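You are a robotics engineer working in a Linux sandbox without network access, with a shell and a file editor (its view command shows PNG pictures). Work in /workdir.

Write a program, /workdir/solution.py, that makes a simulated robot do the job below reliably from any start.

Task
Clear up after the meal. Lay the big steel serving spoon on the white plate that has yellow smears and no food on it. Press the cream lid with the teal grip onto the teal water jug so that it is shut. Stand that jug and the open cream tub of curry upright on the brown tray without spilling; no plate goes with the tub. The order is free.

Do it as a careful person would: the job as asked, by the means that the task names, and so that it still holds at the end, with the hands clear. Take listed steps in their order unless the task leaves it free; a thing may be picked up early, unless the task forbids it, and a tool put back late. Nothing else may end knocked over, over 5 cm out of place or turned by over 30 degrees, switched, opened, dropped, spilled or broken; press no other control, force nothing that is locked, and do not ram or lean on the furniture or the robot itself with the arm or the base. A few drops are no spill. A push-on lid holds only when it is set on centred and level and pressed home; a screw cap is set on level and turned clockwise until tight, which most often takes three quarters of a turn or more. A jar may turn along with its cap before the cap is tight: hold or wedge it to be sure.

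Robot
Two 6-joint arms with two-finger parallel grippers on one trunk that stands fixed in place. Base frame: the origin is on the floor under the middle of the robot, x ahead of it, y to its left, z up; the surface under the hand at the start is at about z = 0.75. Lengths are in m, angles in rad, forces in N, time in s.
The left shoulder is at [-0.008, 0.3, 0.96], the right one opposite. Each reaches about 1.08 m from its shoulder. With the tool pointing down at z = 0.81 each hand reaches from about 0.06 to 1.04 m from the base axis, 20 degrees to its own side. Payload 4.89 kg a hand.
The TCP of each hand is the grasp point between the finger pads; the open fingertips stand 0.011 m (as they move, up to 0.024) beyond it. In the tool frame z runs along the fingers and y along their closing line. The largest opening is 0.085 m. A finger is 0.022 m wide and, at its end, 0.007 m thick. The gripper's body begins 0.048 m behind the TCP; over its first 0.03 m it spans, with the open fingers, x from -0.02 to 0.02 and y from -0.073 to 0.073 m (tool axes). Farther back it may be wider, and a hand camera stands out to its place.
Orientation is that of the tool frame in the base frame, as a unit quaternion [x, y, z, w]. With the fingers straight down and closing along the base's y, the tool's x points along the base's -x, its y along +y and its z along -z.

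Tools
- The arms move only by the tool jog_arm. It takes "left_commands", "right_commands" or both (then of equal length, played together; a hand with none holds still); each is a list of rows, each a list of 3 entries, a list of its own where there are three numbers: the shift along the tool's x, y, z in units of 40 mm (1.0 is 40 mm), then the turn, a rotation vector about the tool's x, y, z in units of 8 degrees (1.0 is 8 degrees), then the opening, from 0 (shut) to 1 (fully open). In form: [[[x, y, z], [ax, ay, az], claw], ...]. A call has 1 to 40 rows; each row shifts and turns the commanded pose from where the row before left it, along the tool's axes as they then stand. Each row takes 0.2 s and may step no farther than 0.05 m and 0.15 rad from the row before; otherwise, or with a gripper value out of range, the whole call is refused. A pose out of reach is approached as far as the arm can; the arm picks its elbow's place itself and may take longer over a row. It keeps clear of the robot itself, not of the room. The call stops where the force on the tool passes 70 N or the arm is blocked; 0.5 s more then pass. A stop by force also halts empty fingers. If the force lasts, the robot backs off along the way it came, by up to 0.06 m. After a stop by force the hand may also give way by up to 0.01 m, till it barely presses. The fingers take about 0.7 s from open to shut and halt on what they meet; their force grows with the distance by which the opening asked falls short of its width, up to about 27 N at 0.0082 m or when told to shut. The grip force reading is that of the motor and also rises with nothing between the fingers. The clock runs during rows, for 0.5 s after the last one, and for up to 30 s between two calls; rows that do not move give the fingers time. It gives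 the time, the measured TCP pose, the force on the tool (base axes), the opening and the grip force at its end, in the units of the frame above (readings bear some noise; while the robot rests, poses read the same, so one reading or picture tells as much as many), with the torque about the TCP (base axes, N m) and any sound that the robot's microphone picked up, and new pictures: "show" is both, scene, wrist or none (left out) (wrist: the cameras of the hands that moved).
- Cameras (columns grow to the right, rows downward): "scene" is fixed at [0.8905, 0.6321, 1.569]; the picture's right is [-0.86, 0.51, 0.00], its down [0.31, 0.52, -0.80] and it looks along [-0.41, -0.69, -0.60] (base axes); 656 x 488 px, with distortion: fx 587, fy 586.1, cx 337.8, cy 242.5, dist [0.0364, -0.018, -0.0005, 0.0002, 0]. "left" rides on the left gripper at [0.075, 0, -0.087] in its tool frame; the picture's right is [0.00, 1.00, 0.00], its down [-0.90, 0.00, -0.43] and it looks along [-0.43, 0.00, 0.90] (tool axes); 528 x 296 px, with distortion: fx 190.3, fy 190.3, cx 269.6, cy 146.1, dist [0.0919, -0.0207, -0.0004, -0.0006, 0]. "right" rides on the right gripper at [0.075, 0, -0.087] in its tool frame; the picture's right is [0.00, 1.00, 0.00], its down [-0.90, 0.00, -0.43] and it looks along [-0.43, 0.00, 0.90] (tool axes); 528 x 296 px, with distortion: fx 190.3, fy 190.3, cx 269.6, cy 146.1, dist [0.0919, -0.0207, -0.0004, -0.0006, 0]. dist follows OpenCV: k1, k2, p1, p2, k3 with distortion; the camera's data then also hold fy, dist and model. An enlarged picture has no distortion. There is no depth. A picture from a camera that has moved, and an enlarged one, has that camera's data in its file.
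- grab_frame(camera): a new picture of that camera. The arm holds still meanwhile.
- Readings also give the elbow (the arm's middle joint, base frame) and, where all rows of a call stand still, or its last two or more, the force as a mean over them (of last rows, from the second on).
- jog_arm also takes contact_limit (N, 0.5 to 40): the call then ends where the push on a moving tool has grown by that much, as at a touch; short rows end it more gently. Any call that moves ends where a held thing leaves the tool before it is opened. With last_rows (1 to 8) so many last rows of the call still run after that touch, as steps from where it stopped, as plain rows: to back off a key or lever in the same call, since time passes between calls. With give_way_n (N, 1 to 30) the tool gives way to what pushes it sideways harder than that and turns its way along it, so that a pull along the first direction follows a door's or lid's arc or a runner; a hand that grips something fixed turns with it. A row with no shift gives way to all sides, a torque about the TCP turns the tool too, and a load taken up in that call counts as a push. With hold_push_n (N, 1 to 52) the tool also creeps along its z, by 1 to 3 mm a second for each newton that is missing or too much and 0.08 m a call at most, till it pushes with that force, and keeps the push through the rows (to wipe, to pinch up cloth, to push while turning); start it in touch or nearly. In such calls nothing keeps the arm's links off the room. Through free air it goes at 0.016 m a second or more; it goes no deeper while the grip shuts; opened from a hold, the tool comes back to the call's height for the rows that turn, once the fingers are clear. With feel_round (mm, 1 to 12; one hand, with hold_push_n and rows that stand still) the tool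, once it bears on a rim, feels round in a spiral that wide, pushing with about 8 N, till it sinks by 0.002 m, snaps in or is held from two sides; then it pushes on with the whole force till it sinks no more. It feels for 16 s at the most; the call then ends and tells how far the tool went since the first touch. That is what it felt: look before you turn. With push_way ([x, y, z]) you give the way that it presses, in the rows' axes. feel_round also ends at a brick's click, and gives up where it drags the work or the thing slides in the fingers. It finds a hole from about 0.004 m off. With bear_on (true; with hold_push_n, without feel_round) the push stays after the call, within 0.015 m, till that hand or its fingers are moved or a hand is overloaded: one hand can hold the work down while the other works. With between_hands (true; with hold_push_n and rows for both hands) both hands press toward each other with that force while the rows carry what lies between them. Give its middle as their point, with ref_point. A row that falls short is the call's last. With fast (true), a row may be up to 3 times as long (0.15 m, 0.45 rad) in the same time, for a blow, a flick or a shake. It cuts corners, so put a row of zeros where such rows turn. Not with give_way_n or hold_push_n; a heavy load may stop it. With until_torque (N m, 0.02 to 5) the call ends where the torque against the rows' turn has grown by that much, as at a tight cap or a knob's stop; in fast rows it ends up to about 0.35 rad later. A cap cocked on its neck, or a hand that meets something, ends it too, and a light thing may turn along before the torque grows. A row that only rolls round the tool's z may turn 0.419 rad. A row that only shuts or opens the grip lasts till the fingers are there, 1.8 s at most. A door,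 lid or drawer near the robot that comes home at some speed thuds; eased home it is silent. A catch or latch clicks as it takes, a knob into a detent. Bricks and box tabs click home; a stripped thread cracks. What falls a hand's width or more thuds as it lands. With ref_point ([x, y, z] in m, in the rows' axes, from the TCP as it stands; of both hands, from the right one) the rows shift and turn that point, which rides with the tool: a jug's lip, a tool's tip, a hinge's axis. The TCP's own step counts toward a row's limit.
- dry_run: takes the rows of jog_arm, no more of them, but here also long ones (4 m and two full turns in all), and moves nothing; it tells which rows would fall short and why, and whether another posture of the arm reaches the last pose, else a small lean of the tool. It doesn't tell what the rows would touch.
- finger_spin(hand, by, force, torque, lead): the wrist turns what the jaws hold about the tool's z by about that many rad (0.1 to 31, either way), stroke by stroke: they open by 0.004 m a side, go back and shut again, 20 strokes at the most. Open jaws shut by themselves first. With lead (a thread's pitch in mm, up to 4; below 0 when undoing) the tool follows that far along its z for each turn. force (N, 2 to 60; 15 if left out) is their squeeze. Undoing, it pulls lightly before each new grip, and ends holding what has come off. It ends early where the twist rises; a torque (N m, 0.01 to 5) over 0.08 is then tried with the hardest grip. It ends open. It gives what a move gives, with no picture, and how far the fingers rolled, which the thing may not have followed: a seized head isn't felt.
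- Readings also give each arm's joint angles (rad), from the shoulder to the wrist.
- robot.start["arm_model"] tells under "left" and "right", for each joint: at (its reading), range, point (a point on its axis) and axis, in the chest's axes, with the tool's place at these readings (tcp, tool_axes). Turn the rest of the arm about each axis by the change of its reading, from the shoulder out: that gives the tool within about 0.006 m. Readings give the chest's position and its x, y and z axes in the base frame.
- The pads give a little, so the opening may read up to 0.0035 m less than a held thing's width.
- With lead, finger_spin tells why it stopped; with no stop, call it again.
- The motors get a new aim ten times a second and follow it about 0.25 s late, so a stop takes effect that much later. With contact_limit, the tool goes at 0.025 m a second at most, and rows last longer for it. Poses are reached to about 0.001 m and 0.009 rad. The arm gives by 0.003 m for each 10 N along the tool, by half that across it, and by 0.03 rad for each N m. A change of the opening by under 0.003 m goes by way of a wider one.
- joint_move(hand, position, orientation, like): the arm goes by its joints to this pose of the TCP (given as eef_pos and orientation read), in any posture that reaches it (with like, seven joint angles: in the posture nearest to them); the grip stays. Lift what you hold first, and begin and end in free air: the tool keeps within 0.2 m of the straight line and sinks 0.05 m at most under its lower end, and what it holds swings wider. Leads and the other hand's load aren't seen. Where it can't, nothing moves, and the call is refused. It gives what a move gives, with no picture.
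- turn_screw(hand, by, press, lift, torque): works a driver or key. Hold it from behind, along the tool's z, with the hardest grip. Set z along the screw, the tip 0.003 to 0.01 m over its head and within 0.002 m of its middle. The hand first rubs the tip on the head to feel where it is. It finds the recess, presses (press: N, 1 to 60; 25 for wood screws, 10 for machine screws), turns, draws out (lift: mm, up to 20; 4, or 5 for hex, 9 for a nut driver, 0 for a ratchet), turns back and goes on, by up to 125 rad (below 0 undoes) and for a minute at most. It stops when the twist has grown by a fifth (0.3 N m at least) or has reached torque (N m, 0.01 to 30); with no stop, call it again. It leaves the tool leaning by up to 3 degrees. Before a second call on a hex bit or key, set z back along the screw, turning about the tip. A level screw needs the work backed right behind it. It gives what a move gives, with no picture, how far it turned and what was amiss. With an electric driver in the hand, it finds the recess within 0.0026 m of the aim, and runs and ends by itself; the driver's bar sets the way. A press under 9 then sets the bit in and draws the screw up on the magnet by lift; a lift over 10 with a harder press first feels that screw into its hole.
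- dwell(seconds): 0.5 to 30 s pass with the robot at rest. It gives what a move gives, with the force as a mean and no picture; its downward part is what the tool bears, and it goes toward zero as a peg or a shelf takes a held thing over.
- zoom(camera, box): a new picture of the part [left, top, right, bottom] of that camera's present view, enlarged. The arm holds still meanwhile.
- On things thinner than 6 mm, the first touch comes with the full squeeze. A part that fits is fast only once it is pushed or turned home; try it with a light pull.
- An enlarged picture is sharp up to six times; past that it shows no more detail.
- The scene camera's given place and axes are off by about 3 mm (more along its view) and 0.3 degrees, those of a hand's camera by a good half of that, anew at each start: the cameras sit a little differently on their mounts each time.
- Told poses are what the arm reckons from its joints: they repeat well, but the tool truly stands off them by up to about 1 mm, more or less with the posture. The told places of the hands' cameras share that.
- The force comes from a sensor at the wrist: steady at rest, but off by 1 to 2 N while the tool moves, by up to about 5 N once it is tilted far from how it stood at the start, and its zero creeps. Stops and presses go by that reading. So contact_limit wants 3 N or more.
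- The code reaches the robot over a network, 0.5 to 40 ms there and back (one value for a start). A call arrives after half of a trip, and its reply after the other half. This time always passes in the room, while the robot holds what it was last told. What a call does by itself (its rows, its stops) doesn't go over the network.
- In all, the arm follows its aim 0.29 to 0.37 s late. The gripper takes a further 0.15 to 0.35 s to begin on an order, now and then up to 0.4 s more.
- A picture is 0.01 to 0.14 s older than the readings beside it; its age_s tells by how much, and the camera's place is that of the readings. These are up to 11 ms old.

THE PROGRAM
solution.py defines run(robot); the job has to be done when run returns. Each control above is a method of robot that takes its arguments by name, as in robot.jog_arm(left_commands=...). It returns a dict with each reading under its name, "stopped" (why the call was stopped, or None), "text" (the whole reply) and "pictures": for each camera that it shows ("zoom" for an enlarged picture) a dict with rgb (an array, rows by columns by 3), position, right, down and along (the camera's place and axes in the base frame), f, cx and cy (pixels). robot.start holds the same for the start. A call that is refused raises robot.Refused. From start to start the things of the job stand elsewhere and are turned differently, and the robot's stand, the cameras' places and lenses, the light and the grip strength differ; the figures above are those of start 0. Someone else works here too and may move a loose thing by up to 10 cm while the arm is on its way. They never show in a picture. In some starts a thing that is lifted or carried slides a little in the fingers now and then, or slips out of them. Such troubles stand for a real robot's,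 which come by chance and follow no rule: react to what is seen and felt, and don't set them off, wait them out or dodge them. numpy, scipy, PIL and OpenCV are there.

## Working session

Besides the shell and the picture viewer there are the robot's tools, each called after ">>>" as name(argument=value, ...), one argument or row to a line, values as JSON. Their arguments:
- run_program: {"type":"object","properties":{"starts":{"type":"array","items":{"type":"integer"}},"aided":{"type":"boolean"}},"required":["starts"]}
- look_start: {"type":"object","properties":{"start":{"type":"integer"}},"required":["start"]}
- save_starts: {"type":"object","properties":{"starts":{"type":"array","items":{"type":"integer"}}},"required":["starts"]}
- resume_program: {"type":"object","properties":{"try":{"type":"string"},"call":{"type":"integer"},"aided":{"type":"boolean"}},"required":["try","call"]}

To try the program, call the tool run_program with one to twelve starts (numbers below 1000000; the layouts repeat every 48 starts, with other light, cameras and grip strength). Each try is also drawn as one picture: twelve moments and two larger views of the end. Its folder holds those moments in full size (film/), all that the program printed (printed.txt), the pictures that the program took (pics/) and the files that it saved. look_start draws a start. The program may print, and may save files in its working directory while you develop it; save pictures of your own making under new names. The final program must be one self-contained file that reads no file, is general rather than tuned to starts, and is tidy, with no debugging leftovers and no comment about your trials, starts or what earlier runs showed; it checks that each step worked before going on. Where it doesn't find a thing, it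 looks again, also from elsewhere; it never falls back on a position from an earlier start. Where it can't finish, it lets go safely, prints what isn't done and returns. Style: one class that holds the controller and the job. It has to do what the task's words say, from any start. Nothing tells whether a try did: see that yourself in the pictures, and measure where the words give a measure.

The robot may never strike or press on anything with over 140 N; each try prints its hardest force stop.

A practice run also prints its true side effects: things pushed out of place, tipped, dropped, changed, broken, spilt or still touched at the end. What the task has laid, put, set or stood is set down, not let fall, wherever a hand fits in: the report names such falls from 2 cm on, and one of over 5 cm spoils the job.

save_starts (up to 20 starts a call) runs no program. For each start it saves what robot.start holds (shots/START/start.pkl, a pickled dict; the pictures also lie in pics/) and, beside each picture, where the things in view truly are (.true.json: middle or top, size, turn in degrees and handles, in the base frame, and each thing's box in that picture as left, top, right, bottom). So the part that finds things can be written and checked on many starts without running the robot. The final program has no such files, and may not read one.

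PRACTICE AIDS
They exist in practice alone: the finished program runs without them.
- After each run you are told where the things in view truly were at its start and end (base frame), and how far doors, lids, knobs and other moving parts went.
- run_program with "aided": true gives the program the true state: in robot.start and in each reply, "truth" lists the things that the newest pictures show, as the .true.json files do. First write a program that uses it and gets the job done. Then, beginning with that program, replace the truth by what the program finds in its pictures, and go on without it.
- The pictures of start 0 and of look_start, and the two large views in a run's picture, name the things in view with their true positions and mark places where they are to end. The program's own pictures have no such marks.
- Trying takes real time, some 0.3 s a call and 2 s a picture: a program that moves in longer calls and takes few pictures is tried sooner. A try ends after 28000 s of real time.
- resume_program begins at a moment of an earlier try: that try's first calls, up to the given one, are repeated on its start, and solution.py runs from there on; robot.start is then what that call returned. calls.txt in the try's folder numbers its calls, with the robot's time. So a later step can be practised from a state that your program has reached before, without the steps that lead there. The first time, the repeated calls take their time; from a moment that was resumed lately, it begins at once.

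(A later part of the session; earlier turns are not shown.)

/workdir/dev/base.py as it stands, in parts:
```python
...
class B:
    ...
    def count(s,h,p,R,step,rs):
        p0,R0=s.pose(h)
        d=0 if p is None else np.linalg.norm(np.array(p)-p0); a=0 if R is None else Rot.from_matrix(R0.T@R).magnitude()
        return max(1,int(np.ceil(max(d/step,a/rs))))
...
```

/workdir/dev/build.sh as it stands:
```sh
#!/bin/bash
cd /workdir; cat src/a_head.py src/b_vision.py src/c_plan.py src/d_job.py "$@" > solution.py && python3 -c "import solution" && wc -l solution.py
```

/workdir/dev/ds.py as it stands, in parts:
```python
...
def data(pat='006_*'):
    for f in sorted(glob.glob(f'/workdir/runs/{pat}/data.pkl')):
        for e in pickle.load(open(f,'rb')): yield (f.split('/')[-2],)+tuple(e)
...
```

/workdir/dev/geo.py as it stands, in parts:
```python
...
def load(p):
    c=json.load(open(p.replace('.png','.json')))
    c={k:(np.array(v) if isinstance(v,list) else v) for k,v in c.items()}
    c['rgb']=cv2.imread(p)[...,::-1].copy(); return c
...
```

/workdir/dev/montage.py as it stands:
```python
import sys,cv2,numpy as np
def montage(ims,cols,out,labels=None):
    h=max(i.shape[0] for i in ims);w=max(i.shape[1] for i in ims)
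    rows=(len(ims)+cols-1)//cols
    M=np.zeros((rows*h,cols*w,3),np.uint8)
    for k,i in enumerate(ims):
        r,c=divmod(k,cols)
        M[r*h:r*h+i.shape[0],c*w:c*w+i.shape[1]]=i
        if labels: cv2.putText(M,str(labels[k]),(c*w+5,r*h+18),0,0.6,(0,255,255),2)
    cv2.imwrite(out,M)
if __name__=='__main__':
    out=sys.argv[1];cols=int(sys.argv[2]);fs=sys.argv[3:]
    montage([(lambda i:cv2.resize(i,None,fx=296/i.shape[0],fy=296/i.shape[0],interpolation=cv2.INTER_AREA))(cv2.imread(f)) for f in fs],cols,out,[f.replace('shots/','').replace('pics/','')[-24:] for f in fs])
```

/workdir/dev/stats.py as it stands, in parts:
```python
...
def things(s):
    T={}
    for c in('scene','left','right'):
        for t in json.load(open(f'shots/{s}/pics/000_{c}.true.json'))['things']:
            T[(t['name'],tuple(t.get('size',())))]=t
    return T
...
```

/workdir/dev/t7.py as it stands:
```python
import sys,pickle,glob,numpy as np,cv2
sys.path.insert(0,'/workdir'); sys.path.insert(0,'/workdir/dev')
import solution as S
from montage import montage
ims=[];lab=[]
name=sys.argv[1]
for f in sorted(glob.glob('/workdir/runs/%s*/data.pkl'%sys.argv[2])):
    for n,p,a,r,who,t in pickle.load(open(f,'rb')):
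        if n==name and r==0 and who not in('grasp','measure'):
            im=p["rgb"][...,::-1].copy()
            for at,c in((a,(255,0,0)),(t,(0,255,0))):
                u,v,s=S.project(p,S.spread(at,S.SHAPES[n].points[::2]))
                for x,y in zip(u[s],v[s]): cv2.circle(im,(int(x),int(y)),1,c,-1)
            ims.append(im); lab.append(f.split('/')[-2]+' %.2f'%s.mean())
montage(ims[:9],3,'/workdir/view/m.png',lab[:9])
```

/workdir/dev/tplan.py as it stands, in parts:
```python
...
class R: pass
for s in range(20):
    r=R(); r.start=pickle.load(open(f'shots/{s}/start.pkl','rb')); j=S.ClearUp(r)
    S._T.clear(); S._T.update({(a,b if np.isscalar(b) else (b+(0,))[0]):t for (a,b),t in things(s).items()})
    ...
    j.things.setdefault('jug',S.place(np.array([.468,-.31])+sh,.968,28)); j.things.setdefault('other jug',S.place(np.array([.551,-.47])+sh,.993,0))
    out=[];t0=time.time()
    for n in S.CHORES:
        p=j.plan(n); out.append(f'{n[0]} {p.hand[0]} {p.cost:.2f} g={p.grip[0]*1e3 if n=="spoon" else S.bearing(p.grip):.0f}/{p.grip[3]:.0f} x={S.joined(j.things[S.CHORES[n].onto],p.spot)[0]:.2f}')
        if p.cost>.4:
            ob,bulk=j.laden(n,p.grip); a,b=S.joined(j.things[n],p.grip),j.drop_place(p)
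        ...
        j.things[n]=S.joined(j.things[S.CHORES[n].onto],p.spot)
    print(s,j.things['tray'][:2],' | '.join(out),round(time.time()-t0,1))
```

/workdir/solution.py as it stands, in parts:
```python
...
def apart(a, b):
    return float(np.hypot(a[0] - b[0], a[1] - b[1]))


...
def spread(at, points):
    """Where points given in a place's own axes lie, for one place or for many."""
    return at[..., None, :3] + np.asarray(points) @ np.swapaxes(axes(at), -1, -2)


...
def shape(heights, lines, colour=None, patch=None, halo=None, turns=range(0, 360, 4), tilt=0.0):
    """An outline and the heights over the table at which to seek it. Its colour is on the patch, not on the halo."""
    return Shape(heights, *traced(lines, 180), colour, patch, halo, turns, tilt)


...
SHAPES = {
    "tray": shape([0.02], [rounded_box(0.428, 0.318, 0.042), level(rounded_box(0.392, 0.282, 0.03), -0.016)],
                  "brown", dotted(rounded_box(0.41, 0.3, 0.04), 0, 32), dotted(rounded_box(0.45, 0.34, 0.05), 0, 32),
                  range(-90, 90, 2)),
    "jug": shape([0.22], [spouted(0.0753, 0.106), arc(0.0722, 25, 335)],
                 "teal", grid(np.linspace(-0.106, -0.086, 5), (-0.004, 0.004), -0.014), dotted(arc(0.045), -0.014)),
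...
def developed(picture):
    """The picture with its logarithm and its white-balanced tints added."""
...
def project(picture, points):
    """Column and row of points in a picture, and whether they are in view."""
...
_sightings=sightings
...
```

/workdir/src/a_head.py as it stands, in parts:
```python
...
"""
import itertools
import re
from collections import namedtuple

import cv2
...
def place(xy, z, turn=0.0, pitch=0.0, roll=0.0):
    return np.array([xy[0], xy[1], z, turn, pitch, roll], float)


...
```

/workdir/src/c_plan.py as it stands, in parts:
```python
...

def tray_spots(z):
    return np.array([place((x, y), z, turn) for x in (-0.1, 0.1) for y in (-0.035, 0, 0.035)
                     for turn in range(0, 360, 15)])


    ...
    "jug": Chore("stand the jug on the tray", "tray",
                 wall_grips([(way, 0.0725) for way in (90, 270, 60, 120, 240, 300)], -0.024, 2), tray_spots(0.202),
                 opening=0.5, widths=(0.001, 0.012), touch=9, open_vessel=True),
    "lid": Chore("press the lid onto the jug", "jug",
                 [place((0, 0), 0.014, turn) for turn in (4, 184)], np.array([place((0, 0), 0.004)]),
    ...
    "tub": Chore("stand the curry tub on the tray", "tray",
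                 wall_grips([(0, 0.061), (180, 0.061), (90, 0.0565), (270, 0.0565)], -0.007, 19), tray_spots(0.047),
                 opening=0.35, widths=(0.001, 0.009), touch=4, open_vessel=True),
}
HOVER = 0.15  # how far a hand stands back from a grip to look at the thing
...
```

```bash
cd /workdir && python3 - <<'EOF'
def sub(f,a,b):
    s=open(f).read(); assert s.count(a)==1,(f,a,s.count(a)); open(f,'w').write(s.replace(a,b))
V,P,J='src/b_vision.py','src/c_plan.py','src/d_job.py'
sub(P,'''def tray_spots(z):
    return np.array([place((x, y), z, turn) for x in (-0.1, 0.1) for y in (-0.035, 0, 0.035)
                     for turn in range(0, 360, 15)])''','''def tray_spots(xs, z):
    return np.array([place((x, y), z, turn) for x in xs for y in (-0.035, 0, 0.035) for turn in range(0, 360, 15)])''')
sub(P,'''240, 300)], -0.024, 2), tray_spots(0.202),
''','''240, 300)], -0.024, 2),
                 tray_spots([-0.1], 0.202),
''')
sub(P,''', -0.007, 19), tray_spots(0.047),
''',''', -0.007, 19),
                 tray_spots([0.1, -0.1], 0.047),
''')
s=open('dev/tplan.py').read()
s=s.replace("if p.cost>.4:","if p.cost>(2.6 if n=='lid' else .6):")
open('dev/tplan.py','w').write(s)
s=s.replace("for s in range(20):\n","import itertools\nfor sh,tr in itertools.product([(0,0),(.05,0),(.05,.1),(0,.1)],[(.46,.16,-16),(.46,.26,16),(.6,.16,16),(.6,.26,16),(.6,.16,-16)]):\n    s=0\n")
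s=s.replace("    out=[];t0","    for n in j.things: j.things[n][:2]+=SH\n    j.things['tray']=S.place(np.array(tr[:2])+SH*np.array([.7,.9]),.77,tr[2])\n    out=[];t0").replace("for sh,tr in","for SH,tr in").replace("print(s,","print(SH,")
open('dev/tplan2.py','w').write(s)
EOF
dev/build.sh dev/hook.py; python3 dev/tplan.py | sed 's/\[b gap -0.006 k0 part0 r0.077\]//'; python3 dev/tplan2.py | sed 's/\[b gap -0.006 k0 part0 r0.077\]//'
```

```text
954 solution.py
0 [0.514 0.174] j l 0.38 g=90/0 x=0.61 | l r 2.77 g=0/4 x=0.61  [hov reach 0.006] | s r 0.32 g=-5/180 x=0.32 | t r 1.03 g=0/-90 x=0.41 [path gap 0.006 k6 part4 r0.09] 0.8
1 [0.558 0.251] j l 0.38 g=90/0 x=0.66 | l l 3.21 g=0/4 x=0.66 [a gap 0.000 k0 part6 r0.027]  | s r 0.36 g=-5/180 x=0.37 | t l 1.36 g=180/90 x=0.46 [a reach 0.015] [path gap 0.004 k6 part4 r0.09] [path reach 0.010] 0.8
2 [0.519 0.223] j l 0.38 g=90/0 x=0.62 | l l 3.21 g=0/4 x=0.62 [a gap 0.000 k0 part6 r0.027]  | s r 0.32 g=-5/180 x=0.32 | t r 1.30 g=0/-90 x=0.42 [path gap 0.002 k7 part4 r0.09] 0.8
3 [0.568 0.219] j l 0.37 g=90/0 x=0.47 | l r 2.29 g=0/4 x=0.47 | s l 0.28 g=-5/180 x=0.32 | t r 0.36 g=0/90 x=0.67 0.8
4 [0.472 0.201] j r 0.39 g=90/0 x=0.37 | l r 2.20 g=0/4 x=0.37 | s r 0.32 g=-5/180 x=0.32 | t r 0.24 g=0/90 x=0.56 0.8
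5 [0.498 0.342] j l 0.39 g=90/0 x=0.60 | l l 2.51 g=0/4 x=0.60 | s l 0.22 g=-5/180 x=0.32 | t l 0.81 g=180/90 x=0.40 [path gap 0.008 k5 part4 r0.09] 0.8
6 [0.602 0.172] j l 0.39 g=90/0 x=0.70 | l l 2.21 g=0/4 x=0.70 | s r 0.32 g=-5/180 x=0.32 | t r 0.71 g=0/-90 x=0.50 [path gap 0.011 k6 part4 r0.09] 0.8
7 [0.49 0.31] j l 0.39 g=90/0 x=0.60 | l l 3.20 g=0/4 x=0.60 [a gap 0.000 k0 part6 r0.027]  | s l 0.35 g=-5/180 x=0.37 | t l 1.34 g=180/90 x=0.38 [path gap 0.002 k23 part4 r0.027] 0.8
8 [0.552 0.254] j l 0.39 g=90/0 x=0.65 | l l 2.53 g=0/4 x=0.65 | s r 0.32 g=-5/180 x=0.32 | t l 0.72 g=180/90 x=0.46 [path gap 0.011 k5 part4 r0.09] 0.8
9 [0.518 0.27 ] j l 0.39 g=90/0 x=0.62 | l l 2.36 g=0/4 x=0.62 | s l 0.27 g=-5/180 x=0.32 | t l 0.73 g=180/90 x=0.41 [path gap 0.010 k23 part4 r0.027] 0.8
10 [0.558 0.261] j l 0.39 g=90/0 x=0.66 | l l 3.21 g=0/4 x=0.66 [a gap -0.000 k0 part6 r0.027]  | s r 0.36 g=-5/180 x=0.37 | t l 1.33 g=180/90 x=0.46 [a reach 0.015] [path gap 0.004 k6 part4 r0.09] [path reach 0.010] 0.8
11 [0.516 0.29 ] j l 0.39 g=90/0 x=0.42 | l r 2.24 g=0/4 x=0.42 | s l 0.23 g=-5/180 x=0.32 | t l 0.57 g=180/90 x=0.61 0.8
12 [0.528 0.301] j l 0.38 g=90/0 x=0.43 | l r 2.48 g=0/4 x=0.43 | s l 0.20 g=-5/180 x=0.32 | t r 0.37 g=0/90 x=0.63 0.8
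13 [0.632 0.223] j l 0.38 g=90/0 x=0.73 | l l 2.22 g=0/4 x=0.73 | s r 0.36 g=-5/180 x=0.37 | t r 1.18 g=0/-90 x=0.53 [hov reach 0.013] [path gap 0.007 k6 part4 r0.09] 0.8
14 [0.519 0.216] j l 0.39 g=90/0 x=0.62 | l l 2.44 g=0/4 x=0.62 | s r 0.32 g=-5/180 x=0.32 | t r 0.80 g=0/-90 x=0.41 [path gap 0.010 k24 part4 r0.027] 0.8
15 [0.516 0.278] j l 0.38 g=90/0 x=0.62 | l l 3.21 g=0/4 x=0.62 [a gap 0.000 k0 part6 r0.027]  | s r 0.32 g=-5/0 x=0.32 | t l 1.16 g=180/90 x=0.42 [path gap 0.003 k6 part4 r0.09] 0.8
16 [0.504 0.197] j l 0.38 g=90/0 x=0.60 | l l 3.20 g=0/4 x=0.60 [a gap 0.000 k0 part6 r0.027]  | s r 0.32 g=-5/180 x=0.32 | t r 0.96 g=0/-90 x=0.41 [path gap 0.007 k23 part4 r0.027] 0.8
17 [0.558 0.217] j l 0.39 g=90/0 x=0.66 | l l 2.28 g=0/4 x=0.66 | s r 0.32 g=-5/180 x=0.32 | t r 0.72 g=0/-90 x=0.46 [path gap 0.011 k6 part4 r0.09] 0.8
18 [0.593 0.216] j l 0.39 g=90/0 x=0.69 | l l 2.21 g=0/4 x=0.69 | s r 0.32 g=-5/180 x=0.32 | t r 0.71 g=90/180 x=0.49 [hov reach 0.012] [path gap 0.022 k21 part4 r0.027] 0.8
19 [0.533 0.261] j l 0.39 g=90/0 x=0.43 | l r 2.29 g=0/4 x=0.43 | s l 0.24 g=-5/180 x=0.32 | t r 0.22 g=0/90 x=0.62 0.8
(0, 0) [0.46 0.16] j r 0.38 g=90/0 x=0.35 | l r 2.20 g=0/4 x=0.35 | s r 0.32 g=-5/180 x=0.32 | t r 0.23 g=0/90 x=0.55 0.8
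(0, 0) [0.46 0.26] j r 0.39 g=90/0 x=0.37 | l r 2.20 g=0/4 x=0.37 | s r 0.32 g=-5/180 x=0.32 | t r 0.90 g=0/90 x=0.57 [path gap 0.011 k30 part4 r0.023] 0.8
(0, 0) [0.6  0.16] j r 0.37 g=90/0 x=0.51 | l r 3.58 g=0/4 x=0.51 [a gap 0.005 k0 part3 r0.027]  [hov gap 0.018 k0 part3 r0.077] [path gap 0.005 k0 part3 r0.027] | s r 0.32 g=-5/180 x=0.32 | t r 0.97 g=0/90 x=0.71 [path gap 0.011 k30 part4 r0.023] 0.8
(0, 0) [0.6  0.26] j l 0.39 g=90/0 x=0.51 | l r 2.32 g=0/4 x=0.51 | s r 0.32 g=-5/180 x=0.32 | t r 1.23 g=0/-90 x=0.71 [path gap 0.011 k30 part4 r0.023] 0.8
(0, 0) [0.6  0.16] j l 0.38 g=90/0 x=0.49 | l r 2.21 g=0/4 x=0.49 | s r 0.32 g=-5/180 x=0.32 | t r 0.22 g=0/90 x=0.69 0.8
(0.05, 0) [0.495 0.16 ] j r 0.38 g=90/0 x=0.39 | l r 2.20 g=0/4 x=0.39 | s r 0.35 g=-5/180 x=0.37 | t r 0.62 g=0/90 x=0.58 [hov reach 0.010] 0.8
(0.05, 0) [0.495 0.26 ] j r 0.39 g=90/0 x=0.41 | l r 2.20 g=0/4 x=0.41 | s r 0.35 g=-5/180 x=0.37 | t r 1.30 g=0/90 x=0.60 [hov reach 0.010] [path gap 0.011 k30 part4 r0.023] 0.8
(0.05, 0) [0.635 0.16 ] j r 0.37 g=90/0 x=0.55 | l r 4.14 g=0/4 x=0.55 [a gap 0.002 k0 part3 r0.077]  [hov gap 0.018 k0 part3 r0.077] [path gap 0.002 k0 part3 r0.077] | s r 0.35 g=-5/180 x=0.37 | t r 1.46 g=0/90 x=0.74 [hov reach 0.010] [path gap 0.011 k30 part4 r0.023] 0.8
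(0.05, 0) [0.635 0.26 ] j l 0.41 g=90/0 x=0.55 | l r 2.93 g=0/4 x=0.55  [hov reach 0.003] | s r 0.35 g=-5/180 x=0.37 | t r 1.75 g=0/-90 x=0.74 [hov reach 0.010] [path gap 0.011 k30 part4 r0.023] 0.8
(0.05, 0) [0.635 0.16 ] j r 0.39 g=90/0 x=0.53 | l r 2.24 g=0/4 x=0.53 | s r 0.35 g=-5/180 x=0.37 | t r 0.62 g=0/90 x=0.73 [hov reach 0.010] 0.8
(0.05, 0.1) [0.495 0.25 ] j l 0.38 g=90/0 x=0.39 | l r 2.21 g=0/4 x=0.39 | s l 0.32 g=-5/180 x=0.37 | t l 0.26 g=180/270 x=0.58 0.8
(0.05, 0.1) [0.495 0.35 ] j l 0.39 g=90/0 x=0.41 | l l 2.70 g=0/4 x=0.41 [a gap 0.007 k0 part6 r0.077]  | s l 0.30 g=-5/180 x=0.37 | t l 0.56 g=180/90 x=0.58 0.8
(0.05, 0.1) [0.635 0.25 ] j l 0.37 g=90/0 x=0.55 | l l 4.33 g=0/184 x=0.55 [a gap -0.000 k0 part5 r0.027]  | s r 0.39 g=-5/0 x=0.37 | t l 1.39 g=180/90 x=0.72 [a gap 0.002 k0 part7 r0.076] [path gap 0.018 k30 part4 r0.023] [path reach 0.024] 0.8
(0.05, 0.1) [0.635 0.35 ] j l 0.38 g=90/0 x=0.55 | l l 3.20 g=0/4 x=0.55 [a gap -0.000 k0 part6 r0.077]  | s l 0.33 g=-5/180 x=0.37 | t l 0.60 g=180/90 x=0.72 [path gap 0.018 k30 part4 r0.023] 0.8
(0.05, 0.1) [0.635 0.25 ] j l 0.38 g=90/0 x=0.53 | l l 3.24 g=0/4 x=0.53 [a gap -0.000 k0 part6 r0.077]  | s l 0.36 g=-5/180 x=0.37 | t l 0.31 g=180/270 x=0.72 0.8
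(0, 0.1) [0.46 0.25] j l 0.38 g=90/0 x=0.35 | l r 2.20 g=0/4 x=0.35 | s l 0.21 g=-5/180 x=0.32 | t r 0.22 g=0/90 x=0.55 0.8
(0, 0.1) [0.46 0.35] j l 0.39 g=90/0 x=0.37 | l r 2.43 g=0/4 x=0.37 | s l 0.20 g=-5/180 x=0.32 | t l 0.55 g=180/90 x=0.55 0.8
(0, 0.1) [0.6  0.25] j l 0.37 g=90/0 x=0.51 | l l 4.31 g=0/184 x=0.51 [a gap -0.000 k0 part5 r0.027]  | s l 0.27 g=-5/180 x=0.32 | t l 0.85 g=180/90 x=0.69 [a gap 0.012 k0 part7 r0.076] [path gap 0.018 k30 part4 r0.023] 0.8
(0, 0.1) [0.6  0.35] j l 0.38 g=90/0 x=0.51 | l l 3.20 g=0/4 x=0.51 [a gap -0.000 k0 part6 r0.077]  | s l 0.22 g=-5/180 x=0.32 | t l 0.56 g=180/90 x=0.69 0.8
(0, 0.1) [0.6  0.25] j l 0.37 g=90/0 x=0.49 | l l 3.24 g=0/4 x=0.49 [a gap -0.000 k0 part6 r0.077]  | s l 0.22 g=-5/180 x=0.32 | t r 0.22 g=0/90 x=0.69 0.8
```

>>> run_program(
  starts=[17,49,57,13,5,58,67,52],
  aided=true,
)

```text
start 17: the program ran to its end; ended at 191 s after 141 calls; force stops 0; side effects: none; picture: runs/011_start17/film.png
truly, at the start (base frame, m): serving spoon middle [0.717, -0.157, 0.78], turned -125.0 degrees; curry plate middle [0.296, -0.217, 0.764], turned -50.0 degrees; water jug middle [0.46, -0.314, 0.859], turned 28.0 degrees; canteen tray middle [0.558, 0.217, 0.761], turned -176.0 degrees; food tub middle [0.749, -0.345, 0.788], turned -52.0 degrees; jug lid middle [0.551, -0.47, 0.997], turned 2.0 degrees; water jug middle [0.529, -0.471, 0.869], turned 2.0 degrees; jug lid middle [0.47, -0.106, 0.764], turned -90.0 degrees; toothpick holder middle [0.279, -0.061, 0.764], turned -46.0 degrees; chicken scrap middle [0.63, -0.132, 0.765], turned -117.0 degrees
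truly, at the end (base frame, m): serving spoon middle [0.326, -0.247, 0.77], turned -45.0 degrees; curry plate middle [0.296, -0.217, 0.764], turned -50.0 degrees; water jug middle [0.453, 0.174, 0.863], turned 35.0 degrees; canteen tray middle [0.558, 0.217, 0.761], turned -176.0 degrees; food tub middle [0.66, 0.194, 0.787], turned -71.0 degrees; jug lid middle [0.551, -0.47, 0.997], turned 2.0 degrees
All done.
t 190.9

start 49: the program ran to its end; ended at 190 s after 134 calls; force stops 0; side effects: none; picture: runs/011_start49/film.png
truly, at the start (base frame, m): serving spoon middle [0.767, -0.107, 0.78], turned -125.0 degrees; curry plate middle [0.346, -0.167, 0.764], turned -50.0 degrees; water jug middle [0.51, -0.264, 0.859], turned 28.0 degrees; canteen tray middle [0.558, 0.251, 0.761], turned -178.0 degrees; food tub middle [0.799, -0.295, 0.788], turned -52.0 degrees; jug lid middle [0.601, -0.42, 0.997], turned 2.0 degrees; water jug middle [0.579, -0.421, 0.869], turned 2.0 degrees; yoghurt plate middle [0.346, -0.355, 0.764], turned -15.0 degrees; jug lid middle [0.52, -0.056, 0.764], turned -90.0 degrees; potato piece middle [0.777, -0.297, 0.777], turned -128.0 degrees; paper scrap middle [0.375, -0.597, 0.751], its own corners [[0.378, -0.563, 0.75], [0.342, -0.605, 0.75], [0.373, -0.631, 0.75], [0.408, -0.589, 0.75]], 100% lying open; chicken piece middle [0.806, -0.316, 0.776], turned -28.0 degrees; newspaper sheet middle [0.453, -0.661, 0.751], its own corners [[0.451, -0.532, 0.751], [0.326, -0.638, 0.752], [0.455, -0.79, 0.75], [0.58, -0.684, 0.753]], 100% lying open
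truly, at the end (base frame, m): serving spoon middle [0.367, -0.192, 0.773], turned -48.0 degrees; curry plate middle [0.346, -0.167, 0.764], turned -50.0 degrees; water jug middle [0.449, 0.215, 0.863], turned 33.0 degrees; canteen tray middle [0.558, 0.251, 0.761], turned -178.0 degrees; food tub middle [0.654, 0.225, 0.787], turned -74.0 degrees; jug lid middle [0.601, -0.42, 0.997], turned 2.0 degrees
All done.
t 190.0

start 57: the program ran to its end; ended at 204 s after 145 calls; force stops 0; side effects: none; picture: runs/011_start57/film.png
truly, at the start (base frame, m): serving spoon middle [0.717, -0.107, 0.78], turned -125.0 degrees; curry plate middle [0.296, -0.167, 0.764], turned -50.0 degrees; water jug middle [0.46, -0.264, 0.859], turned 28.0 degrees; canteen tray middle [0.518, 0.27, 0.761], turned -170.0 degrees; food tub middle [0.749, -0.295, 0.788], turned -52.0 degrees; jug lid middle [0.551, -0.42, 0.997], turned 2.0 degrees; water jug middle [0.529, -0.421, 0.869], turned 2.0 degrees; jug lid middle [0.47, -0.056, 0.764], turned -90.0 degrees; chicken scrap middle [0.63, -0.082, 0.765], turned -117.0 degrees; chicken bone middle [0.645, -0.089, 0.766], turned -142.0 degrees; chicken scrap middle [0.672, -0.095, 0.765], turned -105.0 degrees; chicken scrap middle [0.651, -0.109, 0.767], turned -70.0 degrees; flatbread piece middle [0.665, -0.092, 0.758]
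truly, at the end (base frame, m): serving spoon middle [0.326, -0.196, 0.77], turned -47.0 degrees; curry plate middle [0.296, -0.167, 0.764], turned -50.0 degrees; water jug middle [0.418, 0.22, 0.863], turned 27.0 degrees; canteen tray middle [0.518, 0.27, 0.761], turned -170.0 degrees; food tub middle [0.611, 0.327, 0.787], turned -95.0 degrees; jug lid middle [0.551, -0.42, 0.997], turned 2.0 degrees
All done.
t 204.1

start 13: the program ran to its end; ended at 185 s after 122 calls; force stops 0; side effects: none; picture: runs/011_start13/film.png
truly, at the start (base frame, m): serving spoon middle [0.767, -0.107, 0.78], turned -125.0 degrees; curry plate middle [0.346, -0.167, 0.764], turned -50.0 degrees; water jug middle [0.51, -0.264, 0.859], turned 28.0 degrees; canteen tray middle [0.632, 0.223, 0.761], turned 179.0 degrees; food tub middle [0.799, -0.295, 0.788], turned -52.0 degrees; jug lid middle [0.601, -0.42, 0.997], turned 2.0 degrees; water jug middle [0.579, -0.421, 0.869], turned 2.0 degrees
truly, at the end (base frame, m): serving spoon middle [0.37, -0.198, 0.77], turned -50.0 degrees; curry plate middle [0.346, -0.167, 0.764], turned -50.0 degrees; water jug middle [0.525, 0.189, 0.863], turned 31.0 degrees; canteen tray middle [0.632, 0.223, 0.761], turned 179.0 degrees; food tub middle [0.73, 0.19, 0.787], turned -76.0 degrees; jug lid middle [0.601, -0.42, 0.997], turned 2.0 degrees
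Setback: the hand has no clear way.
All done.
t 184.9

start 5: the program ran to its end; ended at 187 s after 142 calls; force stops 0; side effects: none; picture: runs/011_start5/film.png
truly, at the start (base frame, m): serving spoon middle [0.717, -0.057, 0.78], turned -125.0 degrees; curry plate middle [0.296, -0.117, 0.764], turned -50.0 degrees; water jug middle [0.46, -0.214, 0.859], turned 28.0 degrees; canteen tray middle [0.498, 0.342, 0.761], turned -179.0 degrees; food tub middle [0.749, -0.245, 0.788], turned -52.0 degrees; jug lid middle [0.551, -0.37, 0.997], turned 2.0 degrees; water jug middle [0.529, -0.371, 0.869], turned 2.0 degrees; potato piece middle [0.726, -0.247, 0.777], turned -128.0 degrees; yoghurt plate middle [0.296, -0.305, 0.764], turned -15.0 degrees; chicken scrap middle [0.651, -0.059, 0.767], turned -70.0 degrees; jug lid middle [0.47, -0.006, 0.764], turned -90.0 degrees; chicken piece middle [0.756, -0.266, 0.776], turned -28.0 degrees; chicken piece middle [0.758, -0.228, 0.777], turned -50.0 degrees; chicken scrap middle [0.63, -0.032, 0.765], turned -117.0 degrees; chicken bone middle [0.645, -0.039, 0.766], turned -142.0 degrees; underplate middle [0.752, -0.241, 0.764], turned -70.0 degrees
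truly, at the end (base frame, m): serving spoon middle [0.326, -0.145, 0.77], turned -46.0 degrees; curry plate middle [0.296, -0.117, 0.764], turned -50.0 degrees; water jug middle [0.391, 0.309, 0.863], turned 34.0 degrees; canteen tray middle [0.498, 0.342, 0.761], turned -179.0 degrees; food tub middle [0.594, 0.317, 0.787], turned -74.0 degrees; jug lid middle [0.551, -0.37, 0.997], turned 2.0 degrees
All done.
t 186.6

start 58: the program ran to its end; ended at 207 s after 141 calls; force stops 0; side effects: none; picture: runs/011_start58/film.png
truly, at the start (base frame, m): serving spoon middle [0.767, -0.107, 0.78], turned -125.0 degrees; curry plate middle [0.346, -0.167, 0.764], turned -50.0 degrees; water jug middle [0.51, -0.264, 0.859], turned 28.0 degrees; canteen tray middle [0.558, 0.261, 0.761], turned -175.0 degrees; food tub middle [0.799, -0.295, 0.788], turned -52.0 degrees; jug lid middle [0.601, -0.42, 0.997], turned 2.0 degrees; water jug middle [0.579, -0.421, 0.869], turned 2.0 degrees; jug lid middle [0.52, -0.056, 0.764], turned -90.0 degrees; potato piece middle [0.776, -0.297, 0.777], turned -128.0 degrees
truly, at the end (base frame, m): serving spoon middle [0.377, -0.195, 0.77], turned -39.0 degrees; curry plate middle [0.346, -0.167, 0.764], turned -50.0 degrees; water jug middle [0.454, 0.216, 0.863], turned 26.0 degrees; canteen tray middle [0.558, 0.261, 0.761], turned -175.0 degrees; food tub middle [0.658, 0.238, 0.787], turned -70.0 degrees; jug lid middle [0.601, -0.42, 0.997], turned 2.0 degrees
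Setback: the tub has slid in the fingers.
Setback: the hand has no clear way.
All done.
t 206.6

start 67: the program ran to its end; ended at 222 s after 157 calls; force stops 0; side effects: none; picture: runs/011_start67/film.png
truly, at the start (base frame, m): serving spoon middle [0.717, -0.107, 0.78], turned -125.0 degrees; curry plate middle [0.296, -0.167, 0.764], turned -50.0 degrees; water jug middle [0.46, -0.264, 0.859], turned 28.0 degrees; canteen tray middle [0.533, 0.261, 0.761], turned -13.0 degrees; food tub middle [0.749, -0.295, 0.788], turned -52.0 degrees; jug lid middle [0.551, -0.42, 0.997], turned 2.0 degrees; water jug middle [0.529, -0.421, 0.869], turned 2.0 degrees; chicken piece middle [0.756, -0.316, 0.776], turned -28.0 degrees; potato piece middle [0.726, -0.297, 0.777], turned -128.0 degrees; tub lid middle [0.825, -0.5, 0.754], turned -82.0 degrees; chicken piece middle [0.758, -0.278, 0.777], turned -50.0 degrees; underplate middle [0.752, -0.291, 0.764], turned -70.0 degrees
truly, at the end (base frame, m): serving spoon middle [0.326, -0.196, 0.77], turned -44.0 degrees; curry plate middle [0.296, -0.167, 0.764], turned -50.0 degrees; water jug middle [0.421, 0.251, 0.863], turned 34.0 degrees; canteen tray middle [0.533, 0.261, 0.761], turned -13.0 degrees; food tub middle [0.621, 0.209, 0.787], turned -58.0 degrees; jug lid middle [0.551, -0.42, 0.997], turned 2.0 degrees
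Setback: the tub has slid in the fingers.
All done.
t 221.7

start 52: the program ran to its end; ended at 181 s after 133 calls; force stops 0; side effects: none; picture: runs/011_start52/film.png
truly, at the start (base frame, m): serving spoon middle [0.717, -0.157, 0.78], turned -125.0 degrees; curry plate middle [0.296, -0.217, 0.764], turned -50.0 degrees; water jug middle [0.46, -0.314, 0.859], turned 28.0 degrees; canteen tray middle [0.472, 0.201, 0.761], turned -11.0 degrees; food tub middle [0.749, -0.345, 0.788], turned -52.0 degrees; jug lid middle [0.551, -0.47, 0.997], turned 2.0 degrees; water jug middle [0.529, -0.471, 0.869], turned 2.0 degrees; potato piece middle [0.726, -0.347, 0.777], turned -128.0 degrees; chicken piece middle [0.756, -0.366, 0.776], turned -28.0 degrees; chicken piece middle [0.758, -0.328, 0.777], turned -50.0 degrees; underplate middle [0.752, -0.341, 0.764], turned -70.0 degrees; chicken scrap middle [0.651, -0.159, 0.767], turned -70.0 degrees; yoghurt plate middle [0.296, -0.405, 0.764], turned -15.0 degrees
truly, at the end (base frame, m): serving spoon middle [0.325, -0.246, 0.77], turned -48.0 degrees; curry plate middle [0.296, -0.217, 0.764], turned -50.0 degrees; water jug middle [0.361, 0.188, 0.863], turned 36.0 degrees; canteen tray middle [0.472, 0.201, 0.761], turned -11.0 degrees; food tub middle [0.562, 0.158, 0.787], turned -55.0 degrees; jug lid middle [0.551, -0.47, 0.997], turned 2.0 degrees
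All done.
t 180.7
```

```bash
cd /workdir && python3 dev/summ.py 011; grep -h "close.*listcomp" runs/011*/log.txt | awk '{print $2,$3,$(NF-2)}' | sort | awk '{a[$1]=a[$1]" "$2"/"$3} END{for(k in a) print k,a[k]}'
```

```text
011_start17
   RELEASE spoon MOVED ('serving spoon', 0.208) [0.321, -0.243, 0.772] -44.0 -> [0.326, -0.247, 0.77] -45.0 6
011_start5
   RELEASE spoon MOVED ('serving spoon', 0.208) [0.32, -0.14, 0.773] -45.0 -> [0.326, -0.145, 0.77] -46.0 6
011_start52
   RELEASE spoon MOVED ('serving spoon', 0.208) [0.32, -0.241, 0.772] -48.0 -> [0.325, -0.246, 0.77] -48.0 6
011_start57
     -> has_moved True
     -> has_moved True
011_start58
   RELEASE spoon MOVED ('serving spoon', 0.208) [0.373, -0.191, 0.772] -39.0 -> [0.377, -0.195, 0.77] -39.0 6
   SETBACK the tub has slid in the fingers
011_start67
   SETBACK the tub has slid in the fingers
('jug', 'DO') 16 low [0.88 0.93 0.93 0.93] med 0.94 false [] err [1.3 1.3 1.4 2.1]
('jug', 'RELEASE') 8 low [0.92 0.93 0.93 0.93] med 0.93 false [] err [0.6 0.9 1.  1.6]
('jug', 'SEARCH') 8 low [0.9  0.91 0.91 0.93] med 0.94 false [] err [2.6 2.4 2.  1.3]
('lid', 'DO') 8 low [0.77 0.77 0.79 0.79] med 0.8 false [] err [2.1 0.9 1.3 0.2]
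('lid', 'RELEASE') 8 low [0.99 0.99 0.99 0.99] med 0.99 false [] err [0.8 0.7 3.  0.8]
('lid', 'REVIEW') 8 low [0.58 0.59 0.79 0.92] med 0.92 false [0.27 0.28] err [1.7 2.2 1.  0.9]
('lid', 'SEARCH') 8 low [0.98 0.99 0.99 0.99] med 0.99 false [] err [  3.6    1.3    0.77 270.21]
('other jug', 'SEARCH') 8 low [0.92 0.94 0.95 0.95] med 0.96 false [] err [1.9 3.5 0.  0. ]
('plate', 'HAS_MOVED') 30 low [0.52 0.52 0.52 0.53] med 0.58 false [0.44 0.47] err [1.3 4.8 0.6 0. ]
('plate', 'REVIEW') 6 low [0.87 0.87 0.88 0.89] med 0.88 false [] err [2.5 3.  0.  0. ]
('plate', 'SEARCH') 8 low [0.9  0.92 0.92 0.92] med 0.92 false [] err [2.6 2.1 0.  0. ]
('spoon', 'DO') 8 low [0.63 0.68 0.7  0.74] med 0.75 false [] err [1.8 0.9 4.6 0.7]
('spoon', 'RELEASE') 8 low [0.75 0.75 0.76 0.79] med 0.8 false [] err [ 1.1  2.  16.1  0.7]
('spoon', 'REVIEW') 6 low [0.75 0.77 0.8  0.82] med 0.81 false [] err [ 3.5  1.6 18.   2.5]
('spoon', 'SEARCH') 8 low [0.68 0.71 0.8  0.8 ] med 0.81 false [0.51 0.57] err [ 8.5  4.8 16.   0.9]
('tray', 'HAS_MOVED') 47 low [0.3  0.31 0.35 0.36] med 0.59 false [0.47 0.48] err [ 6.2 10.6  0.   1. ]
('tray', 'REVIEW') 8 low [0.56 0.57 0.61 0.61] med 0.63 false [0.42 0.44] err [2.1 9.  0.  0.6]
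('tray', 'SEARCH') 8 low [0.81 0.82 0.82 0.83] med 0.85 false [] err [2.9 7.7 0.  0.7]
('tub', 'DO') 10 low [0.91 0.91 0.92 0.93] med 0.93 false [] err [1.2 1.5 1.3 0.6]
('tub', 'RELEASE') 8 low [0.99 0.99 0.99 1.  ] med 1.0 false [] err [1.8 1.2 2.1 0.8]
('tub', 'REVIEW') 6 low [0.98 1.   1.   1.  ] med 1.0 false [] err [1.8 5.4 0.  0.6]
('tub', 'SEARCH') 8 low [0.88 0.91 0.91 0.92] med 0.93 false [] err [2.8 2.2 1.  1.3]
('jug', 'measure') 8 [0.73 0.75 0.76 0.77] [0.45 0.67 1.1 ]
('jug', 'seen_grip') 8 [0.71 0.75 0.78 0.78] [1.79 0.97 1.51]
('lid', 'measure') 8 [0.66 0.67 0.7  0.7 ] [1.81 0.86 1.33]
('lid', 'seen_grip') 16 [0.57 0.59 0.61 0.61] [2.04 1.19 1.62]
('spoon', 'measure') 8 [0.58 0.59 0.65 0.66] [1.77 0.74 4.28]
('tub', 'measure') 10 [0.79 0.8  0.8  0.81] [1.54 1.53 1.37]
('tub', 'seen_grip') 10 [0.64 0.66 0.66 0.67] [ 4.95 23.86 31.88]
{'cost jug': (0.3, 0.3), 'lower jug': (-0.5, 19.8), 'cost lid': (2.2, 2.6), 'lower lid': (-1.2, 1.2), 'cost spoon': (0.2, 0.4), 'lower spoon': (2.0, 5.5), 'cost tub': (0.2, 1.2), 'lower tub': (-0.9, 14.2)}
```

```bash
cd /workdir && grep -B6 "has_moved True" runs/011_start57/log.txt | cut -c1-170; grep -h "close tub.*seen_grip" runs/011*/log.txt | cut -c1-90; grep -h "close \(jug\|lid\).*seen_grip" runs/011*/log.txt | sed 's/.*close //; s/\[.*seen_grip other//; s/\[.*//' | tr '\n' ' '; grep -B3 -A3 "^REVIEW" runs/011_start13/log.txt | cut -c1-150; python3 dev/t7.py tub 011
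```

```text
    see tray zoom 0.37F[0.56,0.33] 
    see tray zoom 0.28F[0.68,0.29] 
    see tray r=0.13 0.57T[-5.7,-9.1,-0.0,0.8,0.0] 0.42F[0.56,0.32] 0.38F[0.45,0.3] 
    see tray zoom 0.60T[1.9,-16.1,-0.0,-0.4,0.0] 
    see tray zoom 0.40F[0.57,0.32] 
    see tray zoom 0.33F[0.45,0.3] 
  -> has_moved True
--
    see tray zoom 0.56T[-0.1,0.7,-0.0,1.1,0.0] 
    see tray zoom 0.38F[0.56,0.33] 
    see tray r=0.13 0.80T[2.6,6.5,-0.0,-1.5,0.0] 0.41F[0.58,0.23] 0.34F[0.47,0.22] 
    see tray zoom 0.61T[1.1,6.0,-0.0,-0.4,0.0] 
    see tray zoom 0.39F[0.58,0.23] 
    see tray zoom 0.35F[0.47,0.21] 
  -> has_moved True
    close tub 0.66 [4.606 4.908 2.093] seen_grip other 0.65 [-0.137  0.118]
    close tub 0.66 [ 4.951  4.367 -0.482] seen_grip other 0.59 [ 0.294 -0.029]
    close tub 0.67 [-0.062  0.419  2.854] seen_grip other 0.56 [ 0.039 -0.1  ]
    close tub 0.64 [ 3.706  5.352 -1.515] seen_grip other 0.64 [-0.004  0.424]
    close tub 0.7 [3.209 5.737 0.142] seen_grip other 0.62 [-0.368 -0.302]
    close tub 0.75 [ 1.69  -0.923  1.598] seen_grip other 0.62 [ 0.405 -0.144]
    close tub 0.7 [ 3.868  4.726 -0.311] seen_grip other 0.66 [-0.043  0.191]
    close tub 0.71 [0.466 0.498 2.817] seen_grip other 0.62 [-0.225  0.027]
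    close tub 0.68 [ -1.661  23.858 -31.875] seen_grip other 0.66 [0.119 0.128]
    close tub 0.74 [0.487 1.562 2.989] seen_grip other 0.68 [-0.256  0.116]
jug 0.81  0.36  lid 0.61  0.45  lid 0.66  0  jug 0.78  0.58  lid 0.67  0.46  lid 0.62  0.5  jug 0.75  0.56  lid 0.66  0.49  lid 0.68  0  jug 0.78  0.54  lid 0.63  0.32  lid 0.57  0.45  jug 0.71  0.36  lid 0.63  0.49  lid 0.59  0.44  jug 0.79  0.39  lid 0.64  0.31  lid 0.64  0.34  jug 0.83  0.4  lid 0.68  0.28  lid 0.63  0.35  jug 0.78  0.58  lid 0.66  0.48  lid 0.61  0.48      see tray zoom 0.38F[0.57,0.17] 
    see tray zoom 0.27F[0.76,0.22] 
  -> has_moved False
REVIEW
  t=183.9 r n=25  [0.362, -0.6205, 1.3016] [62.5, -24.8, -0.3] F [-0.6, 1.6, 0.2] M [-0.25, -0.03, -0.03] w 0.0851 
  t=184.9 r n=1  [0.3603, -0.6208, 1.3004] [61.8, -25.3, 0.0] F [-0.2, 1.7, 0.4] M [-0.27, 0.01, -0.01] w 0.0851 
```

View /workdir/view/m.png

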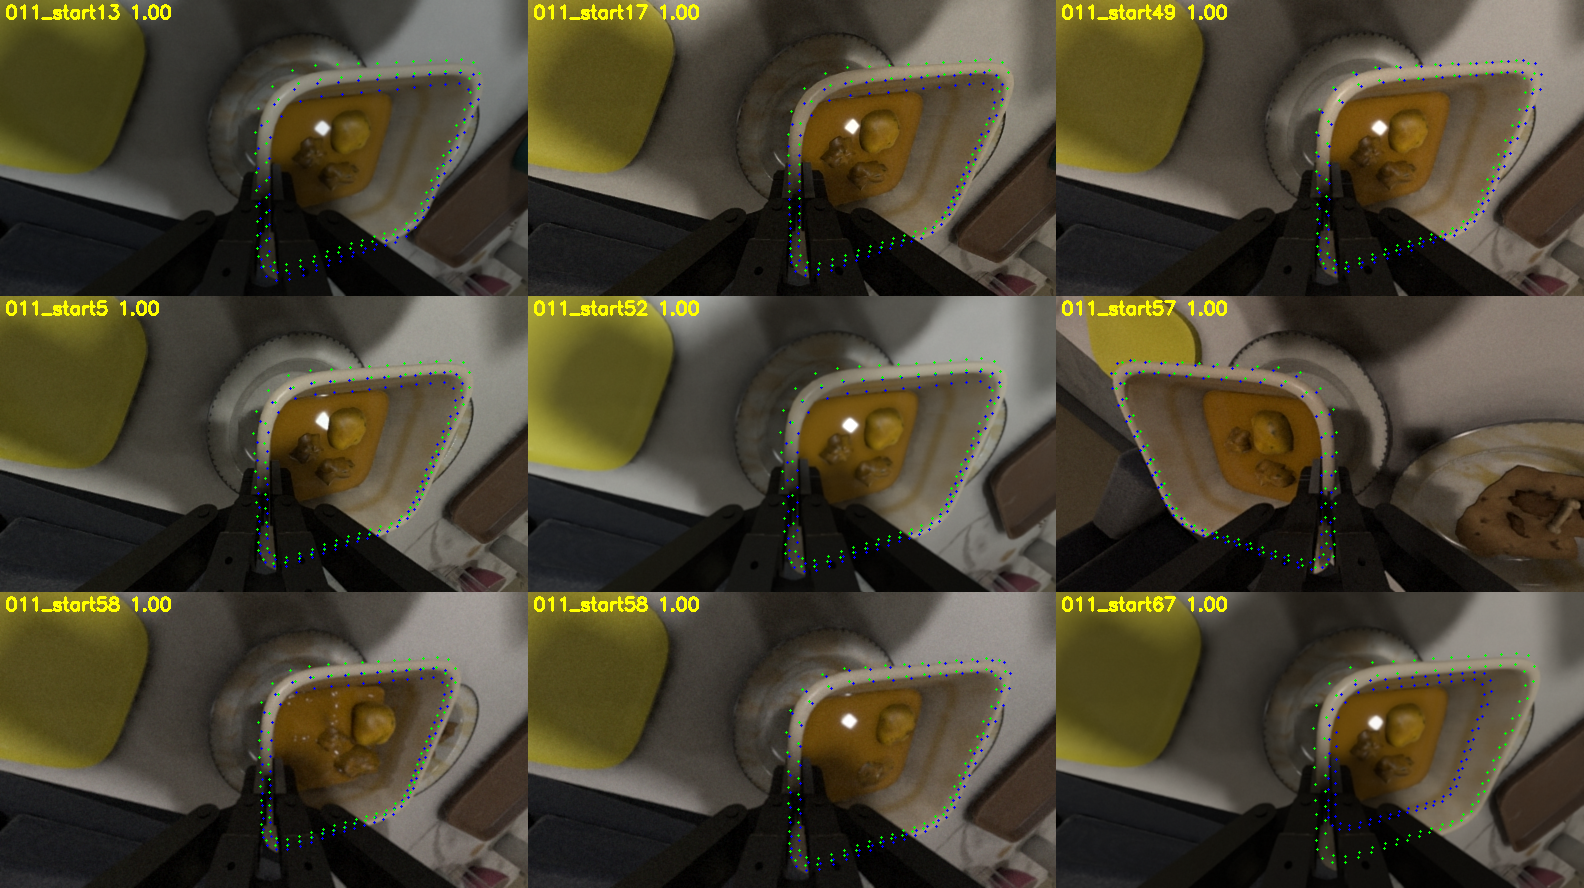

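```bash
cd /workdir && cat > dev/t10.py <<'EOF'
import sys,pickle,glob,numpy as np,cv2
sys.path.insert(0,'/workdir'); sys.path.insert(0,'/workdir/dev')
import solution as S
from montage import montage
ims=[];lab=[];name=sys.argv[1]
for f in sorted(glob.glob('/workdir/runs/%s/data.pkl'%sys.argv[2])):
    for n,p,a,r,who,t in pickle.load(open(f,'rb')):
        if n==name and r==.03 and S.apart(a,t)<.025:
            k=min(528/p['rgb'].shape[1],330/p['rgb'].shape[0]); im=cv2.resize(p['rgb'][...,::-1],None,fx=k,fy=k); im=np.clip(im*1.5,0,255).astype(np.uint8)
            u,v,s=S.project(p,S.spread(t,S.SHAPES[n].points[::2]))
            for x,y in zip(u[s],v[s]): cv2.circle(im,(int(x*k+.5),int(y*k+.5)),1,(0,255,0),-1)
            ims.append(im); lab.append('%.2f'%S._sightings(S.developed(p),n,a,r,who)[0][0])
montage(ims[:9],3,'/workdir/view/m.png',lab[:9])
EOF
python3 dev/t10.py tray 011_start57
```

```text
(no output)
```

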